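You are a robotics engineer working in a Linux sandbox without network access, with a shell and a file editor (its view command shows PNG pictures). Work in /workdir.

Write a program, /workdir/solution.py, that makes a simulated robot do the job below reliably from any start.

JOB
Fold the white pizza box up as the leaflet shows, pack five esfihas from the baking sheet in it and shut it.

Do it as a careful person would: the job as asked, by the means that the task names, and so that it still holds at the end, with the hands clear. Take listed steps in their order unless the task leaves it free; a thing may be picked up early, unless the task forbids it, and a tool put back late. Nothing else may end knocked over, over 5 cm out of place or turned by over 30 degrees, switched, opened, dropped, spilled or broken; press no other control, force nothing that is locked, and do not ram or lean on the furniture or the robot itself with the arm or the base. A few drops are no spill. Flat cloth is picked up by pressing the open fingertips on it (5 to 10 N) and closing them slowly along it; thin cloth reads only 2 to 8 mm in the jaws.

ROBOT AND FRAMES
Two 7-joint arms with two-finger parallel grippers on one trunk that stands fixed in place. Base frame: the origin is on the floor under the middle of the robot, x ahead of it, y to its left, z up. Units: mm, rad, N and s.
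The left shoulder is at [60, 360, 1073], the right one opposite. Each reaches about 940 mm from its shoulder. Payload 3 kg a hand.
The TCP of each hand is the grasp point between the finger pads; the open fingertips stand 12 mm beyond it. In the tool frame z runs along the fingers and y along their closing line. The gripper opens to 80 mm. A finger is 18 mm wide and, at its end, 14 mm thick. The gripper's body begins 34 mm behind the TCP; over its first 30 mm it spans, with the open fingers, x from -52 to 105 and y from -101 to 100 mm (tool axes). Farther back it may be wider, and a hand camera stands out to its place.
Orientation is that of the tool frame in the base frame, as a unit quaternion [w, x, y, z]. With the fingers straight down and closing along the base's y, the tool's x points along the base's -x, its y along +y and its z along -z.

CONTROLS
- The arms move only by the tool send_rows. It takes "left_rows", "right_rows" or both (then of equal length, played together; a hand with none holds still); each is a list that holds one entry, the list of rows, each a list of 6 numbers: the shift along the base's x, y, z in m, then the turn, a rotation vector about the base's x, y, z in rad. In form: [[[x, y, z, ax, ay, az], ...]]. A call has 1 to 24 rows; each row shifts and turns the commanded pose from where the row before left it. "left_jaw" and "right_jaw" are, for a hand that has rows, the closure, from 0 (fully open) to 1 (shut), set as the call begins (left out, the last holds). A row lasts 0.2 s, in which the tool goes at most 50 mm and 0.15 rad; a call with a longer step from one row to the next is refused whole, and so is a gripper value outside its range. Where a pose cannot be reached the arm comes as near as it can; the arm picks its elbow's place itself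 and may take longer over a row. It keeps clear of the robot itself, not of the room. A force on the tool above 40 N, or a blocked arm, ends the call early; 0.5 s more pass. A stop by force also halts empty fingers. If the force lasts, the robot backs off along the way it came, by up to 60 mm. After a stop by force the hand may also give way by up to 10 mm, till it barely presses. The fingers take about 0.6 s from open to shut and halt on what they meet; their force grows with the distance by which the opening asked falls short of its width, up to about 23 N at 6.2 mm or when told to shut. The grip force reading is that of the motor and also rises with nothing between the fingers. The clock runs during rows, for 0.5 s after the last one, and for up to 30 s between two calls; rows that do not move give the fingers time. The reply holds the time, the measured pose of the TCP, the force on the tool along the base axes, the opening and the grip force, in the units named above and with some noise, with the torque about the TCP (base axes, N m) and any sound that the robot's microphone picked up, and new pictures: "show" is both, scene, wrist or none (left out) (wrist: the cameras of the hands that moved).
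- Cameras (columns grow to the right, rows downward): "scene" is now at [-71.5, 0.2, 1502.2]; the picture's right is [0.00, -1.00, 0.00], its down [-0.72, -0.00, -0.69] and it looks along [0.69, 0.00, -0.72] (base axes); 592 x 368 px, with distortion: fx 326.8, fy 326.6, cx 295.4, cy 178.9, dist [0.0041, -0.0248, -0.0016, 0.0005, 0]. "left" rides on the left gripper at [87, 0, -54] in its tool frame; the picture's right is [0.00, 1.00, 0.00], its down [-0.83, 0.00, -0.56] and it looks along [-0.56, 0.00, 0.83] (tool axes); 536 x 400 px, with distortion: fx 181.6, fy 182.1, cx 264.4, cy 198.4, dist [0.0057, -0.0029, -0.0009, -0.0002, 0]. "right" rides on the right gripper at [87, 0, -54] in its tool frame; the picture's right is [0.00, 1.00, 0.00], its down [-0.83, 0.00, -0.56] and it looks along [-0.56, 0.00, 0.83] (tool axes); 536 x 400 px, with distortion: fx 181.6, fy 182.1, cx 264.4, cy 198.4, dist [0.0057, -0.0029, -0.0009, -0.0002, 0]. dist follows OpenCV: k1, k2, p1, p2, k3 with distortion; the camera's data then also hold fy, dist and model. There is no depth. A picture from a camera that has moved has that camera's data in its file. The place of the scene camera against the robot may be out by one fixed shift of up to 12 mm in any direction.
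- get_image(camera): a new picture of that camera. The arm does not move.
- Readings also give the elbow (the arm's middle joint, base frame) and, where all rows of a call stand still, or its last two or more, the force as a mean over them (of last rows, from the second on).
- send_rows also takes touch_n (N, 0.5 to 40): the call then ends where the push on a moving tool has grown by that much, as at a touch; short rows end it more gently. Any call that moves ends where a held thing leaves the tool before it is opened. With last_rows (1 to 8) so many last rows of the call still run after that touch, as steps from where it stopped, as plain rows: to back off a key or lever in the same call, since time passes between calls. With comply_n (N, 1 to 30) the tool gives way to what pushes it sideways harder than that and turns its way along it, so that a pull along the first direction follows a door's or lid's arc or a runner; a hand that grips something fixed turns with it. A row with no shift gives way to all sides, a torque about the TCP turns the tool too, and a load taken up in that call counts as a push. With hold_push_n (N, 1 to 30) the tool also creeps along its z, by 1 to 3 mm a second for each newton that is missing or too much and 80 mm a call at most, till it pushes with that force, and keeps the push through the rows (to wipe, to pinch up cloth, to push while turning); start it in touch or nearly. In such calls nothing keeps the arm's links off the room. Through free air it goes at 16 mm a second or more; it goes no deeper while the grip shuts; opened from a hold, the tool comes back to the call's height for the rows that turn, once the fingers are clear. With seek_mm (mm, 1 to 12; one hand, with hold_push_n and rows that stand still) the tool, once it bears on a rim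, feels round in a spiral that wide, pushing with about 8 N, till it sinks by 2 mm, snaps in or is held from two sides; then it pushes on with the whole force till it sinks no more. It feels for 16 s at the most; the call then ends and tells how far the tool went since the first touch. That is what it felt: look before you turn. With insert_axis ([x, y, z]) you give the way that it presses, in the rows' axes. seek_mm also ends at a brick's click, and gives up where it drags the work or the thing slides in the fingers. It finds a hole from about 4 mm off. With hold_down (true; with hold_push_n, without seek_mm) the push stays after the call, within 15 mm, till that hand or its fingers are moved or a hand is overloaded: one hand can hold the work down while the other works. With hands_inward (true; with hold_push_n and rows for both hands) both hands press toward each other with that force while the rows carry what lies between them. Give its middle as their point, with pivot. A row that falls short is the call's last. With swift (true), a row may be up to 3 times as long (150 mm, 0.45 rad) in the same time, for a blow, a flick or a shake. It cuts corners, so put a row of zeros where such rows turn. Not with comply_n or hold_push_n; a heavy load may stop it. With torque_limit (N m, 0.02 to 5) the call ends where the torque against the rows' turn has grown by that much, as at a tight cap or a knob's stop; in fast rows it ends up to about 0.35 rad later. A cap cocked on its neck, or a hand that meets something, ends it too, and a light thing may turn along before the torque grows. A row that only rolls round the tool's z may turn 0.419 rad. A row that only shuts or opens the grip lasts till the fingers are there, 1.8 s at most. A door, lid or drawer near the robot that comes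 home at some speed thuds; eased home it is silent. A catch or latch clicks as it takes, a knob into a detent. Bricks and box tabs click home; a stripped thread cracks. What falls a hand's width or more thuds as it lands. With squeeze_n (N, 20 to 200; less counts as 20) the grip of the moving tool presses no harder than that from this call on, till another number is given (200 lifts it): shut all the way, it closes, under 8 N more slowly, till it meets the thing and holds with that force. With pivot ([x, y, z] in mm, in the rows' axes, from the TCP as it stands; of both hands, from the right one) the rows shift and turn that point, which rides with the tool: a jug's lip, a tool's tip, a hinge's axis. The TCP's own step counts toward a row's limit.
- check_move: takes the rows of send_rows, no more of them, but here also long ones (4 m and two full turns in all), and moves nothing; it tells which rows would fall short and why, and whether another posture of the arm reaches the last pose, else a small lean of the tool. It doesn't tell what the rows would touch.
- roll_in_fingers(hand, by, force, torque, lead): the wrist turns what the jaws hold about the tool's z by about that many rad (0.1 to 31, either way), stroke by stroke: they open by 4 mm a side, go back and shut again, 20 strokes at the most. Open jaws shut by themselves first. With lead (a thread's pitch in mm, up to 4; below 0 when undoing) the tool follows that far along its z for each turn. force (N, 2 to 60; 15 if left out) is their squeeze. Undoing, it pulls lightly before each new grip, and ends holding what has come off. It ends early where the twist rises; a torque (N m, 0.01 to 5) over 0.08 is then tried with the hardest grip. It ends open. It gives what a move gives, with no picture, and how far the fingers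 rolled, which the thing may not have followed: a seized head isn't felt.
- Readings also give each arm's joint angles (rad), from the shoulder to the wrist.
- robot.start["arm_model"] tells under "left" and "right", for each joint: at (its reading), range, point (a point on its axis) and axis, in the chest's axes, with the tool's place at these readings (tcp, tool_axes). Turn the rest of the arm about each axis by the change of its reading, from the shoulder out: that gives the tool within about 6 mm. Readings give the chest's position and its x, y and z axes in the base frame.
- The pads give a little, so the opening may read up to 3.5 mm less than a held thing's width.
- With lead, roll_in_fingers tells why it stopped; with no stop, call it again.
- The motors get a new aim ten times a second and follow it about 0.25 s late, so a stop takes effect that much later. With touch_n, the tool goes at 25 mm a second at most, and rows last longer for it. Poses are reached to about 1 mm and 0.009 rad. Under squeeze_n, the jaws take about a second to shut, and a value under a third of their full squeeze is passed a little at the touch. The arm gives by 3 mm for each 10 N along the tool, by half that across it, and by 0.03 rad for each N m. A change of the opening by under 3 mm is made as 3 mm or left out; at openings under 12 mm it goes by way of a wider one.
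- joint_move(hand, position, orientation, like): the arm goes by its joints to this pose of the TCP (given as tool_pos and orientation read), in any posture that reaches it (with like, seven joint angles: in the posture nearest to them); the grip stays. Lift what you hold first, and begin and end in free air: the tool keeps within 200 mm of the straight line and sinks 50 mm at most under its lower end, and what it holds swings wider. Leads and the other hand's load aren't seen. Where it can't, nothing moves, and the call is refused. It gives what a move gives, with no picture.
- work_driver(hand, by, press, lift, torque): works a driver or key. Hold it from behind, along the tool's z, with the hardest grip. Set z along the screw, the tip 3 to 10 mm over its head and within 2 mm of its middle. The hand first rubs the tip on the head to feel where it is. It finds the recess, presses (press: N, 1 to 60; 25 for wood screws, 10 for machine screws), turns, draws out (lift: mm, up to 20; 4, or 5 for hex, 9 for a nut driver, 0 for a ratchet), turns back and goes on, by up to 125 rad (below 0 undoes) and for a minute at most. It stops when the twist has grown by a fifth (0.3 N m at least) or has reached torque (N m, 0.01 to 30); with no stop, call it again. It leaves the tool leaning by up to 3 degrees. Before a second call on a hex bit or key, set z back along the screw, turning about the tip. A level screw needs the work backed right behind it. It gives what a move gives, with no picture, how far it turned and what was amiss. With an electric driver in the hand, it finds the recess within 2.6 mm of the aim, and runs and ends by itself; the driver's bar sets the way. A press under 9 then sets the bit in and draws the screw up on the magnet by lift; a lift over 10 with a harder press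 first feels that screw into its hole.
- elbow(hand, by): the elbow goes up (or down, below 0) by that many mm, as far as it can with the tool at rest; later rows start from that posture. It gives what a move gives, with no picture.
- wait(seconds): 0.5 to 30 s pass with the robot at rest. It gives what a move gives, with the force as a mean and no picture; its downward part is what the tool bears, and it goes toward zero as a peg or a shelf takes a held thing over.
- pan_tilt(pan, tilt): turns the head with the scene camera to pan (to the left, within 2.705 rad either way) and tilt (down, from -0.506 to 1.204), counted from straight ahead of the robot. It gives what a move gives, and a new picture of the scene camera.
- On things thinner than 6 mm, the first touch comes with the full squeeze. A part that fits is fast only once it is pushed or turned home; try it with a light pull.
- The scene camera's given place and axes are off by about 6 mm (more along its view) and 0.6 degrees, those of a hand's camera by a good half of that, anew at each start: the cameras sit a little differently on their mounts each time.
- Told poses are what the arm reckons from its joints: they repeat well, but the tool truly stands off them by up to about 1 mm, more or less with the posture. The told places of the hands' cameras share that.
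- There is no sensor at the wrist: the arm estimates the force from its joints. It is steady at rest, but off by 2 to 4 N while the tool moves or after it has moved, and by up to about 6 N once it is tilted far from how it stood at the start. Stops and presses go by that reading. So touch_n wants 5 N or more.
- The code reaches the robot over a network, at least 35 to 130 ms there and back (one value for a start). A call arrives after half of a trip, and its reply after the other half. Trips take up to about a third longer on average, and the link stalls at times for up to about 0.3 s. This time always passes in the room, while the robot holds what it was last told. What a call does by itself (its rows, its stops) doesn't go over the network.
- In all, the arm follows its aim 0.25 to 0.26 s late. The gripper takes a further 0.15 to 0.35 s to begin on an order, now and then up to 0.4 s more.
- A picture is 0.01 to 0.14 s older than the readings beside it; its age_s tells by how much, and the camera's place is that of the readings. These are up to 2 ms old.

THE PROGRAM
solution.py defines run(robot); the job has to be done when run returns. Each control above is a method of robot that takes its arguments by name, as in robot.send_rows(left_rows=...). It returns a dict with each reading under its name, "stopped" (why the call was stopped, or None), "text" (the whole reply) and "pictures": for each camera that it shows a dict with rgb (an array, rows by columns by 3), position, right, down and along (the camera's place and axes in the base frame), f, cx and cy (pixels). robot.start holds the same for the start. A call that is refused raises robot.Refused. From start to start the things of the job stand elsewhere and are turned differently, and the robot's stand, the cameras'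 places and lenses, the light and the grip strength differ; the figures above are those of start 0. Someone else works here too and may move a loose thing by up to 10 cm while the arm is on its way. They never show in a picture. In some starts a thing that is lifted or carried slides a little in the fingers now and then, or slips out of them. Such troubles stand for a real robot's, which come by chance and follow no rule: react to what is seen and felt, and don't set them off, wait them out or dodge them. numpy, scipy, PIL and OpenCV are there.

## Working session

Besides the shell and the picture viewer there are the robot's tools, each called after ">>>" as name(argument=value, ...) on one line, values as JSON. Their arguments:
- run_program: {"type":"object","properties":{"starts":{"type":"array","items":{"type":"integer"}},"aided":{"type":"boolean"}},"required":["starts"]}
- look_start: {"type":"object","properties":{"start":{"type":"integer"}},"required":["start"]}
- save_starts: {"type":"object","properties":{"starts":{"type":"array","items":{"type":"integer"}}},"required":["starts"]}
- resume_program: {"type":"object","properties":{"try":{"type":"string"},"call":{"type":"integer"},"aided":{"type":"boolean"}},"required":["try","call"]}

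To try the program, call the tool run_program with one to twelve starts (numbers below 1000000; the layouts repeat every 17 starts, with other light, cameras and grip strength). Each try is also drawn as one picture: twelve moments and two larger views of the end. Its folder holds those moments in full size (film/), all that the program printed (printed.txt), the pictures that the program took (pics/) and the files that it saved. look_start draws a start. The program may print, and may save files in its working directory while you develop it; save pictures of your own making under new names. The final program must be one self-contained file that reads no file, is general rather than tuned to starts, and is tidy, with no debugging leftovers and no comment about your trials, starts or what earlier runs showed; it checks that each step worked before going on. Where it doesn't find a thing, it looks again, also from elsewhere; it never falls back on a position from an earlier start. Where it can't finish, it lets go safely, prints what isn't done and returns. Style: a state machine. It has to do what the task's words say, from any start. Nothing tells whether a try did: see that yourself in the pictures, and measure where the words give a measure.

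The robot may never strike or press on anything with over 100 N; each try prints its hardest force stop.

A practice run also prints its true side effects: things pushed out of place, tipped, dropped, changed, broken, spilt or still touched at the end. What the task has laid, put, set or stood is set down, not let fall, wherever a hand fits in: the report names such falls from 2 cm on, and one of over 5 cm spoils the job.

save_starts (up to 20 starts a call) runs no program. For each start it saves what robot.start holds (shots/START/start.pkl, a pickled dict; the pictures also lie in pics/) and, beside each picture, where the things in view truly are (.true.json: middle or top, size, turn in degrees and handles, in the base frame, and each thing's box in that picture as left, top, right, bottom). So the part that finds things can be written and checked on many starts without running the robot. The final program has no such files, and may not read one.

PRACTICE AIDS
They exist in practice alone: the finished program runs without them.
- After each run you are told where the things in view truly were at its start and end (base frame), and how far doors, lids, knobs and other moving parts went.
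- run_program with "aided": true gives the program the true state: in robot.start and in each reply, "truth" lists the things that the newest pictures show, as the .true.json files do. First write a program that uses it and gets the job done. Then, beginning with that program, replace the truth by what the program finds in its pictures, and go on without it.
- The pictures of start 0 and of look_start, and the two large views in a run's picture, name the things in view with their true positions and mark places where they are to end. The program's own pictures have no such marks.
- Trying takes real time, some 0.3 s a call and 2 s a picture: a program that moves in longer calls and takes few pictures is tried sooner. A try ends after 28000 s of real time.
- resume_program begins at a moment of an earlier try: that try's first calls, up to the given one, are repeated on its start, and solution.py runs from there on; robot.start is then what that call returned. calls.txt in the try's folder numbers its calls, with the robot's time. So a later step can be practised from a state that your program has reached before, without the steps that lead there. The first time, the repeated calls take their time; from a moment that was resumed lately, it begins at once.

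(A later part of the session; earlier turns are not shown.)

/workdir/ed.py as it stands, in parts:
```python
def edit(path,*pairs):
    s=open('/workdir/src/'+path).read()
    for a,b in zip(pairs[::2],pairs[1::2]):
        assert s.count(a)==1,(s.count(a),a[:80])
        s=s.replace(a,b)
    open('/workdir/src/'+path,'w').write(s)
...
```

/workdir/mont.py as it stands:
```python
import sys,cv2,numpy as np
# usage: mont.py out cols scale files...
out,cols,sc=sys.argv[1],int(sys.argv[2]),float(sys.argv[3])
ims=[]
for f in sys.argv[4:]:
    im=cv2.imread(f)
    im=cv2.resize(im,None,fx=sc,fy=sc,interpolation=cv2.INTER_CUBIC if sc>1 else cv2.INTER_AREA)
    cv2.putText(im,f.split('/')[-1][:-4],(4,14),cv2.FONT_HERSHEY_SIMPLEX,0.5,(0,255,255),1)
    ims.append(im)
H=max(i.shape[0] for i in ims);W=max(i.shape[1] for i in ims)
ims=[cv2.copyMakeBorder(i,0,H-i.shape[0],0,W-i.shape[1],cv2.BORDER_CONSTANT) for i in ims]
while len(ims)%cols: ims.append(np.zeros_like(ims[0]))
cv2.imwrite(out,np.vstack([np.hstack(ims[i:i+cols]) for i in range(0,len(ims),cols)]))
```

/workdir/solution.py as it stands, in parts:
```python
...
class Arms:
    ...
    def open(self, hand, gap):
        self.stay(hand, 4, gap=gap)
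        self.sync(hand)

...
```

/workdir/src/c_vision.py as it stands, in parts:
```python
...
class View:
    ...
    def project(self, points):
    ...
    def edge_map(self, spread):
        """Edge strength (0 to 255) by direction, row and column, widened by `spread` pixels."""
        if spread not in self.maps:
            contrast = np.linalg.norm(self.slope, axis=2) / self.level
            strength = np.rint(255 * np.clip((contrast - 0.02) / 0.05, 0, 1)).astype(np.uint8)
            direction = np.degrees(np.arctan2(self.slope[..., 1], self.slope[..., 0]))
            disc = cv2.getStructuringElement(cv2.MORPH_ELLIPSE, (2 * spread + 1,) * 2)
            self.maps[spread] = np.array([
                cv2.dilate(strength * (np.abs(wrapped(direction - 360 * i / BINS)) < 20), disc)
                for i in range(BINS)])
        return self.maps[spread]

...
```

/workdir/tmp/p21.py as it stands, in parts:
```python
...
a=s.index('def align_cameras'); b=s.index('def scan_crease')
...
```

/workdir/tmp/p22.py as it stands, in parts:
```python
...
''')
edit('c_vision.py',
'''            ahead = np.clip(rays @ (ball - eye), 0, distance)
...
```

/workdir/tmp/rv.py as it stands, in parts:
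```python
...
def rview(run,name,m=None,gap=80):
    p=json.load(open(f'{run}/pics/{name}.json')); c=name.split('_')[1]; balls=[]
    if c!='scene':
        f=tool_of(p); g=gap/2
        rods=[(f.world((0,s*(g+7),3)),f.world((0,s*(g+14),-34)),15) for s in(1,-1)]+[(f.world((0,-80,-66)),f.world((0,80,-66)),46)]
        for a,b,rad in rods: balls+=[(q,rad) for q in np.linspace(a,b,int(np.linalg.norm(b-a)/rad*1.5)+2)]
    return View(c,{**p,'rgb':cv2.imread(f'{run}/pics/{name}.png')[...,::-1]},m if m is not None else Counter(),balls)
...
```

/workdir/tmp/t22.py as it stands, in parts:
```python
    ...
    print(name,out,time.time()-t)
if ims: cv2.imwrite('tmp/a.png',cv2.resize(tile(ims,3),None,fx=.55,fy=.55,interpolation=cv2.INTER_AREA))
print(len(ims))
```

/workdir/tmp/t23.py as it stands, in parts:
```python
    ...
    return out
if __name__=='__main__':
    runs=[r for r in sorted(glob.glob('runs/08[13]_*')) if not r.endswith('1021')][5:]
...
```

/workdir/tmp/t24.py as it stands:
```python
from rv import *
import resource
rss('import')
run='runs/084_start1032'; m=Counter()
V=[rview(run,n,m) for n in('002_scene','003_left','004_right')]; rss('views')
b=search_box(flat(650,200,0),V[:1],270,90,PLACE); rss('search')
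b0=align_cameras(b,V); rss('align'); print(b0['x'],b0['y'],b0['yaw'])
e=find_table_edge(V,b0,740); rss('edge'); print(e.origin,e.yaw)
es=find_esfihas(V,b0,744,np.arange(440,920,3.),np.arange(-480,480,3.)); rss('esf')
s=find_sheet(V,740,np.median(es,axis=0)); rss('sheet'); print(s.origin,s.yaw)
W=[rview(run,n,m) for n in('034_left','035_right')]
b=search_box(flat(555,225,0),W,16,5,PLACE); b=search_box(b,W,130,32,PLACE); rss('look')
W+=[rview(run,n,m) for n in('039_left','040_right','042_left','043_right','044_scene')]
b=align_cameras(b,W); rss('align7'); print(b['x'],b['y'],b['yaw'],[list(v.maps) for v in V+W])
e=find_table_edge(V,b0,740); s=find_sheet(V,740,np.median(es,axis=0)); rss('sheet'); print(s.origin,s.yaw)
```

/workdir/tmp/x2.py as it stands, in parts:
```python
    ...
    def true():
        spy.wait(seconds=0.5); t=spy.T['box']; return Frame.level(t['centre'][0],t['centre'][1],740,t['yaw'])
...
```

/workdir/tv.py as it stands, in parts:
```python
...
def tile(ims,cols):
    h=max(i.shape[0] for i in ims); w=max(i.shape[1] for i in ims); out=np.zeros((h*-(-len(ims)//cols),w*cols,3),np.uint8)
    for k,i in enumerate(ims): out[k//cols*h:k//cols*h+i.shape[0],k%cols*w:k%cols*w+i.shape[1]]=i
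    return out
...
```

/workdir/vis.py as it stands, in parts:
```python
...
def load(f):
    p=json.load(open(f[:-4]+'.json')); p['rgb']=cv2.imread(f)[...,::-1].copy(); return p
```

View /workdir/tmp/b.png

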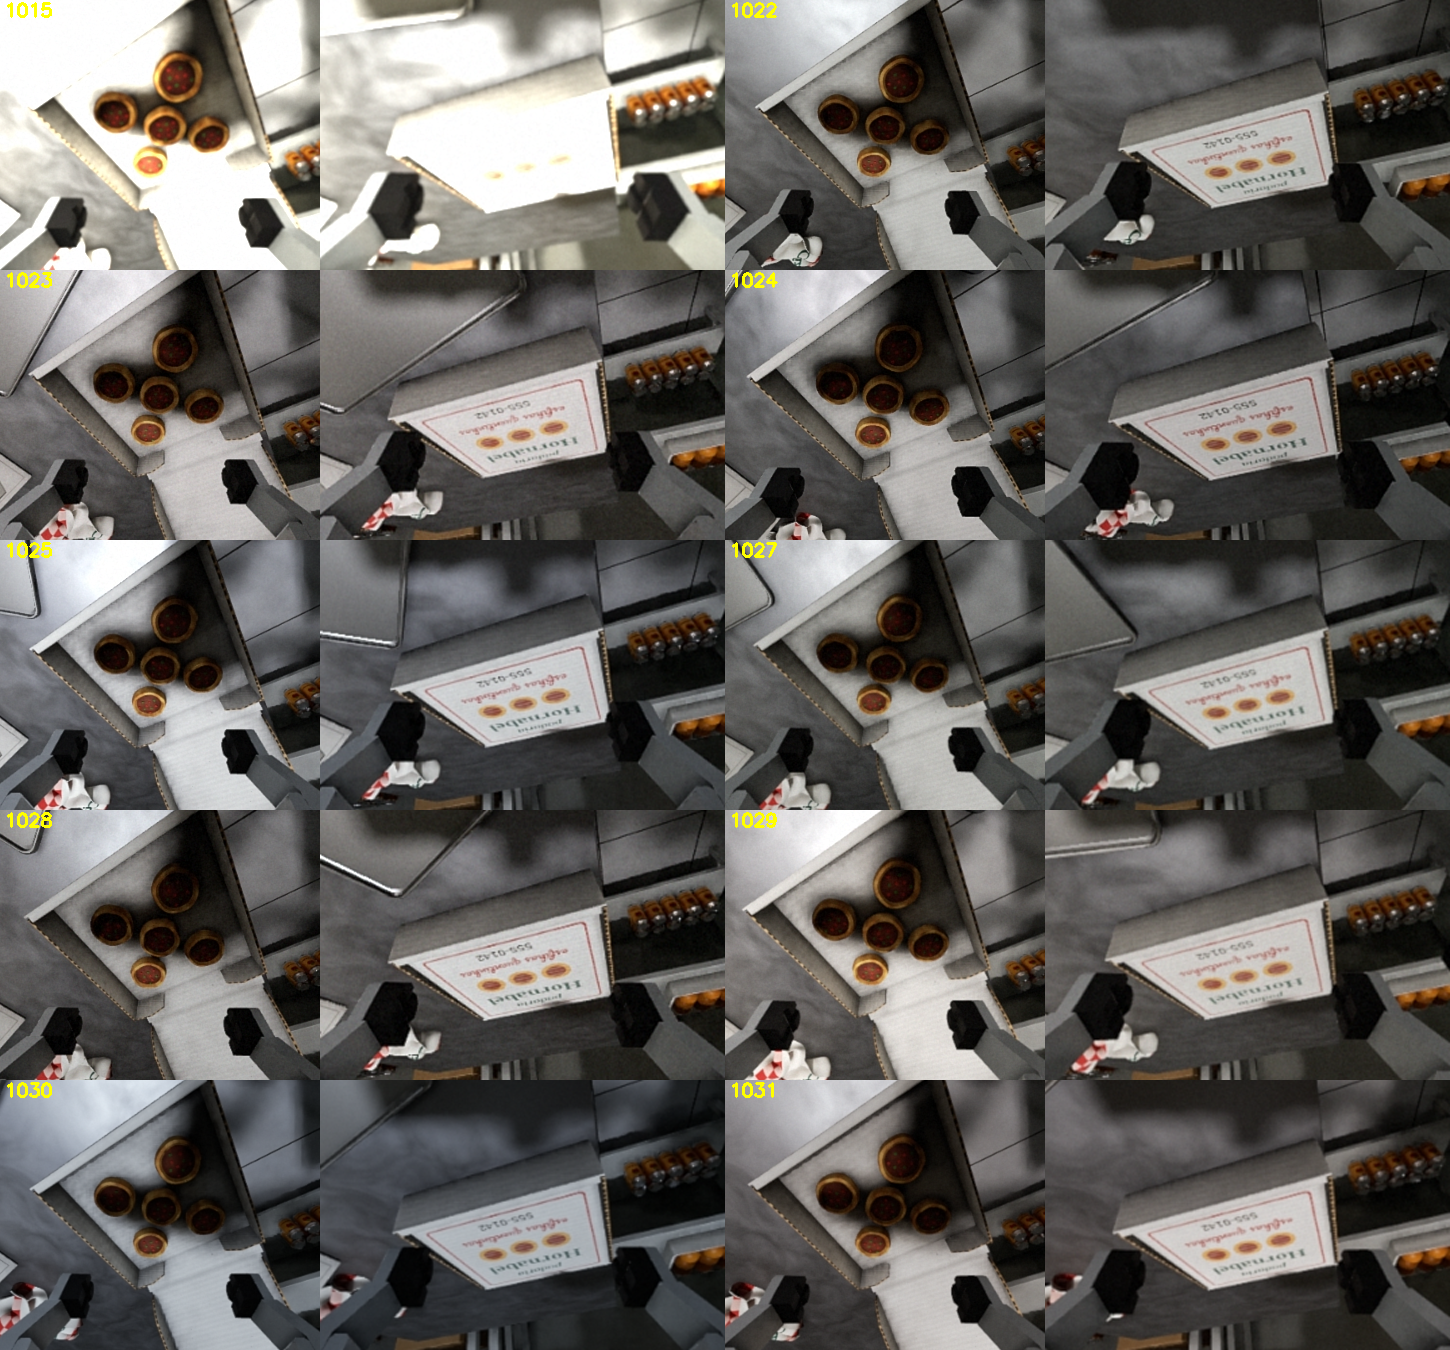

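```bash
cd /workdir; python3 - <<'EOF'
from ed import *
edit('c_vision.py','''        if spread not in self.maps:
''','''        if spread not in self.maps:
            self.maps = dict(list(self.maps.items())[-1:])
''')
EOF
python3 tmp/t24.py; sed -n '/def near_side/,/def tidy_towel/p;/def far_side/,/def fold_ear/p' src/e_job.py; sed -n 1,70p src/e_job.py; ls runs/083_start1021/pics runs/083_start1021/film | tr '\n' ' '; cat runs/083_start1021/printed.txt
```

```text
import peak MB 84 now 84 1.5s
views peak MB 114 now 114 1.8s
search peak MB 150 now 119 9.4s
align peak MB 150 now 130 13.2s
635.5196148319543 263.329011014731 1.755954879283333
edge peak MB 150 now 137 18.8s
[453.4 263.3 740. ] 0.16905429063905325
esf peak MB 150 now 142 19.5s
sheet peak MB 150 now 145 27.1s
[ 635.  -151.5  740. ] 75.75
look peak MB 169 now 169 31.1s
align7 peak MB 223 now 223 40.8s
556.9968111078429 227.28710583662937 0.7397310210215079 [[1, 0], [1, 0], [0, 2], [5, 2], [4, 2], [2], [2], [2], [2], [1]]
sheet peak MB 230 now 230 53.5s
[ 647.  -154.5  740. ] 76.5
    def near_side(self):
        """Step 2, first half: grips the side that juts out and folds it up."""
        arms = self.arms
        arms.go(RIGHT, side_grip(self.frame, RIGHT, 60, 112), side_grip(self.frame, RIGHT, 35, 67),
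                gap=72)
        arms.sync(RIGHT)
        if self.look() > 8:
            arms.go(RIGHT, side_grip(self.frame, RIGHT, 70, 170))
            return 'overhang'
        arms.go(RIGHT, side_grip(self.frame, RIGHT, 35, 12), step=25)
        self.close_on(RIGHT)
        self.holder = RIGHT
        back = self.frame.sub((25, 0, 0))
        for angles in ((50, 75, 42), (80, 108), (80, 55)):
            arms.go(RIGHT, *[side_grip(back.shifted(3 * Z), RIGHT, angle, 17) for angle in angles],
                    step=20, twist=7)
        self.check_grip(RIGHT)
        self.expect(back, {'near side': 55})
        return 'tidy_towel'

    def tidy_towel(self):
    def far_side(self):
        """Step 2, second half: lifts the blank by its near side, to grip and fold the far one."""
        arms = self.arms
        self.hold_near()
        work = self.free_place(max(538, self.from_edge(92)), 24, BLANK, 220)
        lifted, air = self.frame.shifted(80 * Z), work.shifted(80 * Z)
        self.rest = {RIGHT: [side_grip(work.shifted(2 * Z), RIGHT, 52, 17)]}
        arms.travel({LEFT: side_grip(air.sub((50, 0, 0)), LEFT, 75, 130)}, self.table + 220,
                    {LEFT: FULL_GAP})
        arms.go(RIGHT, side_grip(self.frame.shifted(3 * Z), RIGHT, 55, 17),
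                side_grip(self.frame.shifted(25 * Z), RIGHT, 44, 17),
                *[side_grip(lifted.towards(air, share), RIGHT, angle, 17)
                  for share, angle in ((0, 38), (0.33, 34), (0.66, 30), (1, 30))], step=25)
        self.check_grip(RIGHT)
        self.expect(air, {'near side': 30})
        self.look(doubts={**PLACE, 'z': 10, 'pitch': 4, 'roll': 5, 'back wall': 3})
        held = BOX.frames(self.box)['base']
        arms.go(LEFT, side_grip(held, LEFT, 42, 62))
        arms.go(LEFT, side_grip(held, LEFT, 42, 12), step=25)
        self.close_on(LEFT)
        below = self.frame

        def both(*stages):
            return {LEFT: [side_grip(below.shifted(z * Z), LEFT, far, 15) for z, far, _ in stages],
                    RIGHT: [side_grip(work.shifted(z * Z), RIGHT, near, 17)
                            for z, _, near in stages]}

        self.rest = both((1, 62, 54))
        if arms.gap(LEFT) > 4.5:
            arms.move(both((70, 60, 32), (70, 80, 34), (70, 45, 32)), step=20, twist=7)
        arms.move(both((60, 50, 32), (30, 65, 35), (3, 80, 36)), step=20, twist=7)
        with suppress(Shortfall):
            arms.move(both((3, 100, 34), (3, 118, 34)), step=20, twist=7)
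        arms.move(both((3, 90, 42), (1, 62, 54)), step=20, twist=7)
        self.rest = {}
        self.let_go(LEFT)
        self.expect(below, {'near side': 54, 'far side': 56, 'back wall': 0})
        self.turn_to_work()
        self.require('far side', 35)
        return 'far_ears'

    def fold_ear(self, hand, end):

# ---------------------------------------------------------------------------------------------
# Poses of the hands on the box

SIDE = {RIGHT: 'near', LEFT: 'far'}
AXIS = CARD / 2
HEEL = {hand: vec(0, 100 * sign, -43) for hand, sign in SIGN.items()}
HEEL_SINK = 2.9


def heel_on(box, hand, height):
    """A hand that leans out so far that the heel of its body bears on the flat blank."""
    spot = (-50, -135) if hand == RIGHT else (-45, 310)
    return box.tip((*spot, height), hand_down(180, lean_y=38 * SIGN[hand]), HEEL[hand])


def side_grip(box, hand, angle, depth):
    """A hand on its side wall at that angle, the fingertips `depth` from the crease."""
    sign = SIGN[hand]
    return box.tip((sign * (HALF_X + depth * cosd(angle)), 0, AXIS + depth * sind(angle)),
                   hand_down(90 * sign, sign * (90 - angle)))


def side_finger(box, hand, inward, up):
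    """Shut fingers outside their side wall, their inner edge so far in and up from the crease."""
    sign = SIGN[hand]
    return box.tip((sign * (HALF_X + 9 - inward), -35, AXIS + up), hand_down(90 - 90 * sign))


def front_grip(box, height=15):
    """The right hand astride the double front wall."""
    return box.tip((-57, -98.3, height), hand_down(180))


def pitched(box, angle):
    return box.turned((0, -103, 0), X, angle)


def behind(radius, angle):
    """A point at that distance and elevation from the back wall's crease."""
    return vec(0, HALF_Y + radius * cosd(angle), AXIS + radius * sind(angle))


def backhand(box, point):
    """The open left hand, leaning back, with the back of its front finger at the point."""
    return box.tip(point, hand_down(180, lean_y=48), (0, -FULL_GAP / 2 - FINGER, 12))


def flap_grip(box, lid_angle, angle, back=0):
    """The left hand on the flap, with the lid at one elevation and the flap at another."""
    point = behind(WALL + LID_LENGTH, lid_angle) + (14 + back) * vec(0, cosd(angle), sind(angle))
    return box.tip(point, hand_down(180, lean_y=90 - angle))


def wing_grip(lid, sign, angle, back=0):
    """The left hand on a wing that stands at that angle; `lid` is the frame of the lid's panel."""
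    out = vec(sign * cosd(angle), 0, sind(angle))
    z_axis, x_axis = -cosd(20) * out - sind(20) * Y, cosd(20) * Y - sind(20) * out
    return lid.tip(vec(sign * LID_HALF, 253, AXIS) + 14 * out - back * z_axis,
                   np.c_[x_axis, np.cross(z_axis, x_axis), z_axis])


def shoehorn(box, y, z, lean):
    """The right hand before the box, its fingertips' foremost corner at y, the lowest at z."""
    ahead, below = 6 * cosd(lean) + 3 - 3 * sind(lean), 6 * sind(lean) + 3 - 3 * cosd(lean)
    return box.tip((0, y - ahead, z + below), hand_down(270, lean_y=-lean))


def astride_lid(box, lean):
    """The open left hand with one finger behind the back wall and the other on the lid."""
runs/083_start1021/film: 00_0s.png 01_38s.png 02_59s.png 03_75s.png 04_91s.png 05_112s.png 06_134s.png 07_164s.png 08_209s.png 09_250s.png 10_304s.png 11_350s.png  runs/083_start1021/pics: 000_left.json 000_left.png 000_right.json 000_right.png 000_scene.json 000_scene.png 002_scene.json 002_scene.png 003_left.json 003_left.png 004_right.json 004_right.png 007_left.json 007_left.png 008_right.json 008_right.png 057_left.json 057_left.png 058_right.json 058_right.png 062_left.json 062_left.png 063_right.json 063_right.png 065_left.json 065_left.png 066_right.json 066_right.png 067_scene.json 067_scene.png 070_left.json 070_left.png 071_right.json 071_right.png 081_left.json 081_left.png 082_right.json 082_right.png 085_left.json 085_left.png 086_right.json 086_right.png 096_left.json 096_left.png 097_right.json 097_right.png 099_left.json 099_left.png 100_right.json 100_right.png 108_left.json 108_left.png 118_left.json 118_left.png 121_left.json 121_left.png 130_left.json 130_left.png 134_left.json 134_left.png The towel is caught on the card.
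Not done: the far side, and all that comes after.
```

```bash
cd /workdir; python3 - <<'EOF'
from ed import *
edit('c_vision.py','''            self.maps = dict(list(self.maps.items())[-1:])
''','')
EOF
./build.sh final; cp solution.py tmp/final_v3.py
cat > tmp/crop.py <<'EOF'
from rv import *
def crop(run,name,P,half=70,k=5):
    v=rview(run,name); c=v.project(np.array([P],float))[0]
    M=np.array([[k,0,k*(half-c[0])],[0,k,k*(half-c[1])]],float)
    im=cv2.warpAffine(v.rgb[...,::-1].copy(),M,(2*half*k,2*half*k),flags=cv2.INTER_CUBIC)
    cv2.putText(im,name,(5,20),0,.7,(0,255,255),2); return im
if __name__=='__main__':
    run='runs/083_start1021'
    ims=[crop(run,n,(800,400,745),60,5) for n in('000_left','003_left','007_left')]+[crop(run,n,(690,400,745),75,4) for n in('057_left','062_left','108_left')]
    cv2.imwrite('tmp/a.png',tile(ims,3))
EOF
python3 tmp/crop.py; python3 - <<'EOF'
import json
for c in('scene','left'):
  for t in json.load(open(f'/workdir/shots/1/pics/000_{c}.true.json'))['things']:
    if 'towel' in t['name'] or t['name'] in('white pizza box','leaflet') or 'lid' in t['name'] or 'sheet' in t['name']: print(c,t)
EOF
```

```text
1893 solution.py
scene {'name': 'white pizza box', 'centre': [642.0, 258.0, 745.0], 'size': [193.0, 203.0, 3.0], 'yaw': -32.0, 'tilt': 2, 'foot_top_z': [741.0, 750.0], 'box': [206, 148, 280, 200]}
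scene {'name': 'baking sheet', 'centre': [584.0, -151.0, 745.0], 'size': [180.0, 260.0, 10.0], 'yaw': -135.0, 'tilt': 0, 'foot_top_z': [740.0, 750.0], 'box': [310, 161, 393, 224]}
left {'name': 'white pizza box', 'centre': [642.0, 258.0, 745.0], 'size': [193.0, 203.0, 3.0], 'yaw': -32.0, 'tilt': 2, 'foot_top_z': [741.0, 750.0], 'box': [223, 69, 378, 218]}
left {'name': 'baking sheet', 'centre': [584.0, -151.0, 745.0], 'size': [180.0, 260.0, 10.0], 'yaw': -135.0, 'tilt': 0, 'foot_top_z': [740.0, 750.0], 'box': [-14, -9, 138, 204]}
```

View /workdir/tmp/a.png

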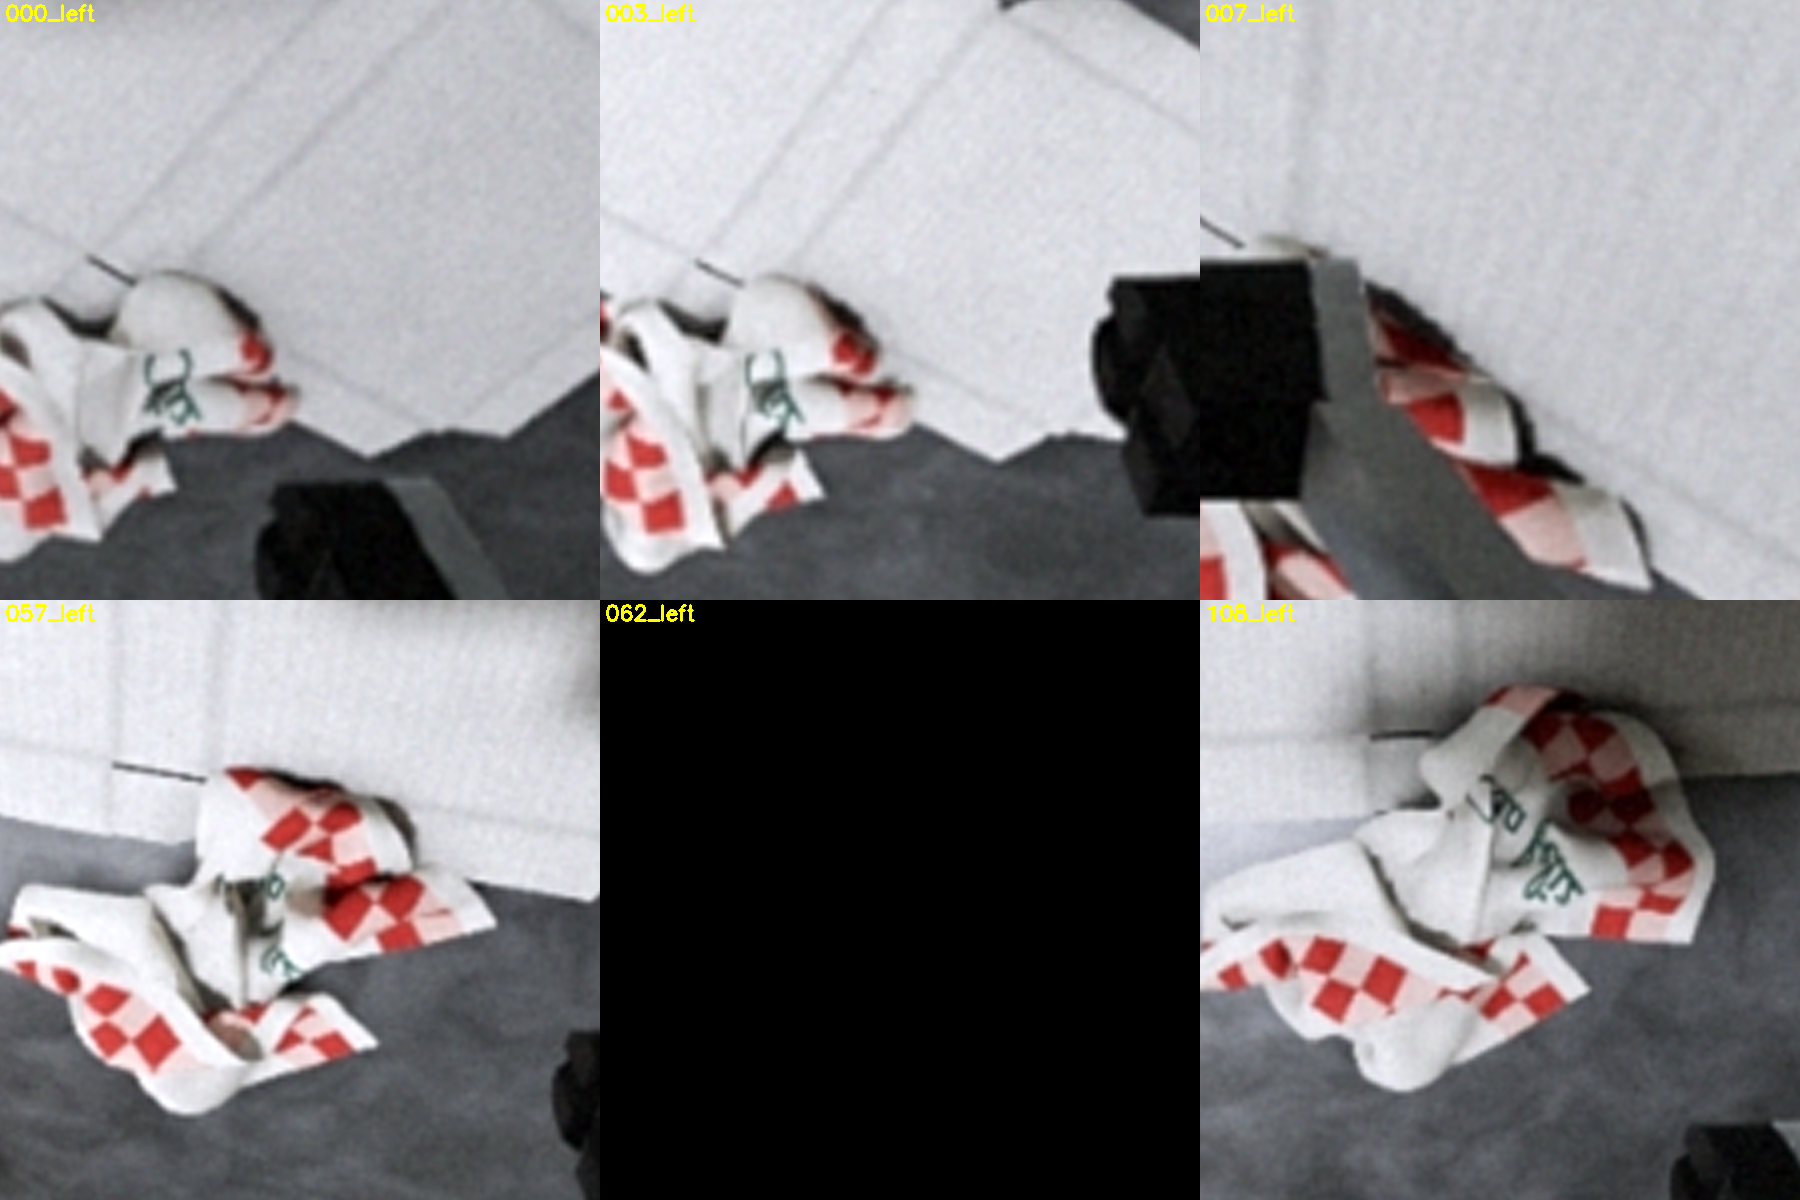

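```bash
cd /workdir; cat xp.sh; cat src/z_dev.py; echo ------; cat tmp/x6.py; echo -----; cat ik.py; grep -n "def hand_down" -A8 src/a_geom.py; grep -n "def tip" -A8 src/a_geom.py; ls -d runs/07[5-9]* runs/080* | tr '\n' ' '
```

```text
#!/bin/bash
# experiment build: ./xp.sh file.py  (parts a-e + harness + experiment's run)
cd /workdir; cat src/[a-e]_*.py src/z_dev.py > solution.py; echo "STOP='-'; RESUME=None" >> solution.py; cat $1 >> solution.py; python3 -c "import ast;ast.parse(open('/workdir/solution.py').read())" && wc -l solution.py

# ======== development harness ========
import pickle,time,traceback
np.set_printoptions(precision=1,suppress=True,linewidth=200)
TN={'left side':'near side','right side':'far side','left front ear':'near front ear','right front ear':'far front ear','left back ear':'near back ear','right back ear':'far back ear','left lid wing':'near wing','right lid wing':'far wing','lid flap':'flap'}
SH={'near side':'NS','far side':'FS','near front ear':'NFE','far front ear':'FFE','near back ear':'NBE','far back ear':'FBE','front wall':'FW','wall top':'WT','inner wall':'IW','back wall':'BW','lid':'LID','near wing':'NW','far wing':'FWg','flap':'FL'}
class Spy:
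    def __init__(s,robot):
        s.robot=robot; s.Refused=robot.Refused; s.n=0; s.T={}; s.fresh=set(); s.last={}; s.f=open('log.txt','w'); s.E=[]; s.job=None; s.sets=0
        s.start=dict(robot.start); s.truth(s.start)
        if RESUME: s.start.update(s.wait(seconds=0.5))
    def log(s,*a): print(*a,file=s.f); s.f.flush()
    def truth(s,r):
        if not r.get('truth'): return
        s.E=[t for t in r['truth'] if t['name']=='esfiha'] or s.E
        for t in r['truth']:
            k=t['name'].replace('white pizza box','').strip() or 'box'; k=TN.get(k,k); s.T[k]=t; s.fresh.add(k)
    def changes(s):
        o=[]
        for k,t in s.T.items():
            if 'now' in t and abs(t['now']-s.last.get(k,0))>1.5: o.append('%s=%.0f'%(SH.get(k,k),t['now'])); s.last[k]=t['now']
        for k in ('box','baking sheet'):
            if k in s.T:
                t=s.T[k]; v=vec(*t['centre'],t['yaw'],t['tilt'])
                if np.abs(v-s.last.get(k,0)).max()>1.5: o.append(k+' %d %d %d y%d t%d'%tuple(v)); s.last[k]=v
        return ' '.join(o)
    def __getattr__(s,name):
        def call(**k):
            r=getattr(s.robot,name)(**k); s.n+=name!='get_image' or 1; s.truth(r)
            if name=='joint_move': s.log(' ',s.n,'UNWIND',k['hand'],vec(*r[k['hand']+'_joint angles']),r['stopped'] or '')
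            if name=='send_rows':
                import sys
                fr=sys._getframe(); st=[]
                while fr:
                    if fr.f_locals.get('self') is s.job and fr.f_code.co_name not in('run','wrap'): st.append('%s:%d'%(fr.f_code.co_name,fr.f_lineno))
                    fr=fr.f_back
                b=s.job.frame; o=[]
                for h in (LEFT,RIGHT):
                    if h+'_rows' in k:
                        q=r[h+'_orientation']; p=Frame(r[h+'_tool_pos'],Rotation.from_quat([*q[1:],q[0]]).as_matrix())
                        o.append('%s%s F%s g%.1f/%.0f%s'%(h[0].upper(),np.rint(b.local(p.world((0,0,12)))).astype(int),np.rint(vec(*r[h+'_ft_force'])@b.axes).astype(int),r[h+'_finger_gap'],r[h+'_gripper_force'],' J%s'%vec(*r[h+'_joint angles']) if abs(r[h+'_joint angles'][4])>1.7 or abs(r[h+'_joint angles'][2])>1.0 else ''))
                s.log(' ',s.n,st[0] if st else '',*o,'|',s.changes(),*[l for l in r['text'].split('\n') if l.startswith('heard')],(r['stopped'] or '')[:110],r['text'].split('time_s')[0].strip()[:200] if 'short' in r['text'] else '')
            return r
        return call
    def dump(s,tag,views,prior,extra=None):
        pickle.dump(dict(tag=tag,views=[(v.name,{**v.picture,'rgb':cv2.imencode('.png',v.rgb)[1]},v.blockers) for v in views],mounts=dict(views[0].mounts),prior=prior,box=dict(s.job.box),T=dict(s.T),fresh=set(s.fresh),E=s.E,extra=extra),open('look_%03d.pkl'%s.n,'wb'))
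def run(robot):
    spy=Spy(robot); job=spy.job=Job(spy); first='survey'
    if RESUME:
        d=pickle.loads(RESUME); first=d.pop('state'); job.arms.mounts.update(d.pop('mounts')); job.arms.aim={h:Frame(*f) for h,f in d.pop('aim').items()}
        job.__dict__.update({k:Frame(*v[1:]) if isinstance(v,tuple) and v[:1]==('F',) else v for k,v in d.items()})
    look=job.look
    def wrap(*a,**k):
        prior=dict(job.box); spy.fresh=set(); t0=time.process_time()
        res=0
        try: res=look(*a,**k)
        except Setback:
            spy.log('LOOKFAIL'); res=None
            if not CRUTCH: raise
        finally:
            t=spy.T.get('box'); b=job.box; o=''
            if t: o='err %s'%vec(b['x']-t['centre'][0],b['y']-t['centre'][1],b['z']+1.3-t['centre'][2],wrapped(b['yaw']-t['yaw']))+('' if 'box' in spy.fresh else '(stale)')
            spy.log('LOOK',spy.n,o,'agr %.2f n%d %.0fs'%(agreement(b,job.views),len(job.views),time.process_time()-t0),*['%s %.0f/%.0f%s'%(SH[n],b[n],spy.T[n]['now'],'' if n in spy.fresh else '?') for n in CREASES if n in spy.T and (n in a or abs(b[n]-spy.T[n]['now'])>6)],spy.changes())
            spy.dump(a,job.views,prior,{**k,'locked':list(job.locked),'holder':job.holder})
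        if CRUTCH and 'box' in spy.fresh:
            if res is None or np.hypot(b['x']-t['centre'][0],b['y']-t['centre'][1])>6 or abs(wrapped(b['yaw']-t['yaw']))>3:
                spy.log('CRUTCH pose'); b.update(x=t['centre'][0],y=t['centre'][1],yaw=t['yaw']); res=np.hypot(b['x']-prior['x'],b['y']-prior['y'])
        for n in a:
            if CRUTCH and n in spy.fresh and abs(b[n]-spy.T[n]['now'])>10: spy.log('CRUTCH',n); b[n]=spy.T[n]['now']
        return res or 0
    job.look=wrap
    ce=centre_esfiha
    def ce2(v,m):
        r=ce(v,m); spy.log('   centre',r-m); return r
    globals()['centre_esfiha']=ce2
    pick=job.pick_esfiha
    def wrap2(m,o):
        r=pick(m,o); t=min(spy.E,key=lambda t:np.linalg.norm(t['centre']-r[0])); spy.log('PICK',r[0],r[1],'rough err',(m-t['centre'])[:2],'err',r[0]-t['centre']+9*Z,'squeeze',job.arms.squeeze(RIGHT)); return r
    job.pick_esfiha=wrap2
    lib=job.look_in_box
    def wrap3():
        r=lib(); spy.log('INBOX',*[job.frame.local(p)[:2] for p in r],'true',*[np.rint(job.frame.local(t['centre'])) for t in spy.E if abs(job.frame.local(t['centre'])[1])<110]); return r
    job.look_in_box=wrap3
    def stated(name,fn):
        def wrap():
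            spy.log('STATE',name,'at call',spy.n,'t=%.0f'%job.arms.readings['time_s'],'table %.1f'%job.table,'edge',None if job.edge is None else vec(job.edge.origin[0],job.edge.yaw),'sheet',None if job.sheet is None else vec(*job.sheet.origin[:2],job.sheet.yaw),'clock',time.strftime('%M:%S'))
            d={k:('F',v.origin,v.axes) if isinstance(v,Frame) else v for k,v in job.__dict__.items() if k not in('arms','views','first_look') and not callable(v)}
            pickle.dump({**d,'state':name,'mounts':dict(job.arms.mounts),'aim':{h:(f.origin,f.axes) for h,f in job.arms.aim.items()}},open('state_%03d.pkl'%spy.n,'wb'))
            if name==STOP: raise KeyboardInterrupt
            try:
                nxt=fn()
                if name=='calibrate': spy.dump('cal',job.views,dict(job.box)); spy.log('MOUNTS',*[vec(*[job.arms.mounts[c,i] for i in range(6)]) for c in('scene',LEFT,RIGHT)])
                return nxt
            except Setback as e:
                spy.log('SETBACK',name,e,'JL',vec(*job.arms.readings['left_joint angles']),'JR',vec(*job.arms.readings['right_joint angles']))
                spy.sets+=1
                if spy.sets>MAXSET: print('SETBACK',name,spy.n,str(e)[:100]); raise KeyboardInterrupt
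                raise
        return wrap
    for name in STATES: setattr(job,name,stated(name,getattr(job,name)))
    try: job.run(first)
    except (Setback,KeyboardInterrupt): pass
    except Exception: print(traceback.format_exc()[-700:])
    spy.log('END',spy.n,spy.changes())
CRUTCH=False; MAXSET=6
STATES=['regroup',*STEPS]
------
run0=run
def run(robot):
    b=[t for t in robot.start['truth'] if t['name']=='white pizza box'][0]['centre']
    if np.hypot(b[0]-642,b[1]-258)>8: return run0(robot)
    f0=robot.start['pictures']['scene']['f']; V=min((313.9,'A'),(274.6,'B'),(265.3,'C'),key=lambda a:abs(a[0]-f0))[1]
    spy=Spy(robot); job=spy.job=Job(spy); arms=job.arms; job.survey()
    def truthbox():
        t=spy.T['box']; job.box.update(x=t['centre'][0],y=t['centre'][1],yaw=t['yaw']); return job.frame
    def pressdown(h,pose,F):
        arms.go(h,pose(14),step=15); arms.sync(h); f=arms.force(h)[2]; z=4
        for _ in range(5):
            arms.go(h,pose(z),step=4); m=F-(arms.force(h)[2]-f)
            if m<3: break
            z-=min(m/3,4)
    try:
        arms.views('scene'); box=truthbox()
        f=lambda z:box.tip((40,-165,z),hand_down(270))
        arms.travel({RIGHT:f(50)},850,{RIGHT:80}); pressdown(RIGHT,f,28); box=truthbox()
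        at=lambda x,y,z:Frame(box.world((x,y,0)),np.eye(3)).tip(z*Z,hand_down(0,-12))
        if V=='C':
            for p in ((88,150),(115,130),(108,180),(80,190)):
                arms.travel({LEFT:at(*p,70)},820,{LEFT:0}); pressdown(LEFT,lambda z:at(*p,z),28); arms.stay(LEFT,10); arms.go(LEFT,at(*p,70)); arms.views('scene')
            arms.go(LEFT,at(105,165,70),gap=80); arms.views(LEFT)
        arms.travel({LEFT:at(108,165,80)},830,{LEFT:60}); arms.views(LEFT); arms.go(LEFT,at(108,165,12),step=15); arms.shut(LEFT); P0=vec(108,165,25); arms.go(LEFT,at(*P0),step=6)
        ways={'A':((100,30,25),(190,60,25),(230,150,25),(10,100,40),(90,160,130)),'B':((90,160,150),(-30,160,60),(20,60,40),(100,30,25),(230,130,25)),'C':((230,165,25),(170,50,25),(90,160,130))}[V]
        for w in ways:
            d=vec(*w)-P0; n=int(np.linalg.norm(d)/18); print('\n',V,w,end=': '); arms.sync(LEFT); F0=arms.force(LEFT)
            for i in range(1,n+1):
                with suppress(Shortfall): arms.go(LEFT,at(*(P0+d*i/n)),step=5)
                F=np.linalg.norm(arms.force(LEFT)-F0); print('%.0f'%F,end=' ')
                if F>13: break
            arms.stay(LEFT,15); print('> %.0f'%np.linalg.norm(arms.force(LEFT)-F0),end=''); arms.views(LEFT,'scene')
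            if F<5 and i==n and np.linalg.norm(d)>110: print(' FREE?',end='')
            arms.go(LEFT,at(*P0),step=15)
        arms.open(LEFT,70); arms.shift(LEFT,vec(-20,0,100),step=25); arms.views(LEFT); arms.shift(RIGHT,80*Z); arms.views('scene')
    except Setback as e: print(e)
-----
import pickle,numpy as np
from lib2 import *
from scipy.optimize import least_squares
S=pickle.load(open('shots/13/start.pkl','rb')); M=S['arm_model']
def chain(h):
    m=M[h]; J=[dict(at=a,range=r,point=p,axis=x) for a,r,p,x in zip(m['at'],m['range'],m['point'],m['axis'])]
    return m,J
def fk(h,q):
    m,J=chain(h); R=np.eye(3); t=np.zeros(3); pts=[]
    for j,qi in zip(J,q):
        p=np.array(j['point']); pts.append(R@p+t)
        Rj=rv(np.array(j['axis'])*(qi-j['at'])); t=t+R@(p-Rj@p); R=R@Rj
    c=np.array(S['chest position'])
    return R@np.array(m['tcp'])+t+c, R@np.array(m['tool_axes']).T, np.array(pts)+c
def ik(h,p,R,q0=None):
    m,J=chain(h); lo=np.array([j['range'][0] for j in J])+0.05; hi=np.array([j['range'][1] for j in J])-0.05
    q0=np.array([j['at'] for j in J]) if q0 is None else q0
    def f(q):
        pp,RR,_=fk(h,q); return np.r_[pp-p,200*vr(RR@R.T),0.3*(q-q0)]
    r=least_squares(f,np.clip(q0,lo+1e-3,hi-1e-3),bounds=(lo,hi),max_nfev=60)
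    return np.linalg.norm(r.fun[:6]),r.x
if __name__=='__main__':
    print(M['left'].keys() if isinstance(M['left'],dict) else M['left'])
    m,J=chain('left'); print([j['range'] for j in J]); print(fk('left',[j['at'] for j in J])[:2])
49:def hand_down(camera, lean_x=0, lean_y=0):
50-    """A hand that points down, its camera on that heading, its top leaning to +x and +y."""
51-    return turn(X, -lean_y) @ turn(Y, lean_x) @ turn(Z, camera - 180) @ np.diag([-1.0, 1, -1])
52-
53-
54-class Frame:
55-    """A place and a set of axes in the robot's base frame."""
56-
57-    def __init__(self, origin, axes):
85:    def tip(self, point, axes, spot=(0, 0, 12)):
86-        """The hand's pose that brings `spot` of the tool (the fingertips) to a local point."""
87-        return Frame(self.world(point) - self.axes @ axes @ vec(*spot), self.axes @ axes)
88-
89-    def apart(self, other, points):
90-        """How far the farthest of these local points lies from its place in the other frame."""
91-        return np.linalg.norm(self.world(points) - other.world(points), axis=1).max()
92-
93-    def shifted(self, shift):
runs/075_start102 runs/075_start103 runs/075_start105 runs/075_start106 runs/075_start107 runs/075_start109 runs/075_start110 runs/075_start115 runs/076_start103 runs/076_start104 runs/076_start109 runs/076_start115 runs/077_start103 runs/077_start104 runs/077_start105 runs/077_start106 runs/077_start107 runs/077_start108 runs/077_start109 runs/077_start111 runs/077_start113 runs/077_start116 runs/077_start117 runs/077_start120 runs/079_start103 runs/079_start104 runs/079_start105 runs/079_start106 runs/079_start109 runs/079_start112 runs/079_start117 runs/079_start120 runs/079_start137 runs/080_start122 runs/080_start123 runs/080_start130 runs/080_start131 runs/080_start132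 runs/080_start134 runs/080_start135 runs/080_start154 
```

```bash
cd /workdir; sed -n '68,100p' runs/083_start1021/calls.txt | tr '\n' ';'; wc -l runs/083_start1021/calls.txt; python3 mont.py tmp/a.png 3 1.0 runs/083_start1021/pics/{081_left,096_left,099_left,108_left,118_left,121_left}.png
```

```text
68 247.7 s send_rows;69 249.8 s send_rows;70 251.1 s send_rows;71 254.5 s send_rows;72 254.6 s get_image;73 254.7 s get_image;74 261.4 s send_rows;75 261.5 s get_image;76 261.6 s get_image;77 267.0 s send_rows;78 269.4 s send_rows;79 272.5 s send_rows;80 275.1 s send_rows;81 277.4 s send_rows;82 280.8 s send_rows;83 280.9 s get_image;84 286.8 s send_rows;85 287.9 s send_rows;86 289.7 s send_rows;87 296.0 s send_rows;88 301.6 s send_rows;89 304.2 s send_rows;90 305.7 s send_rows;91 305.8 s get_image;92 312.2 s send_rows;93 313.4 s send_rows;94 313.5 s get_image;95 319.4 s send_rows;96 320.5 s send_rows;97 322.3 s send_rows;98 326.6 s send_rows;99 330.0 s send_rows;100 332.4 s send_rows;109 runs/083_start1021/calls.txt
```

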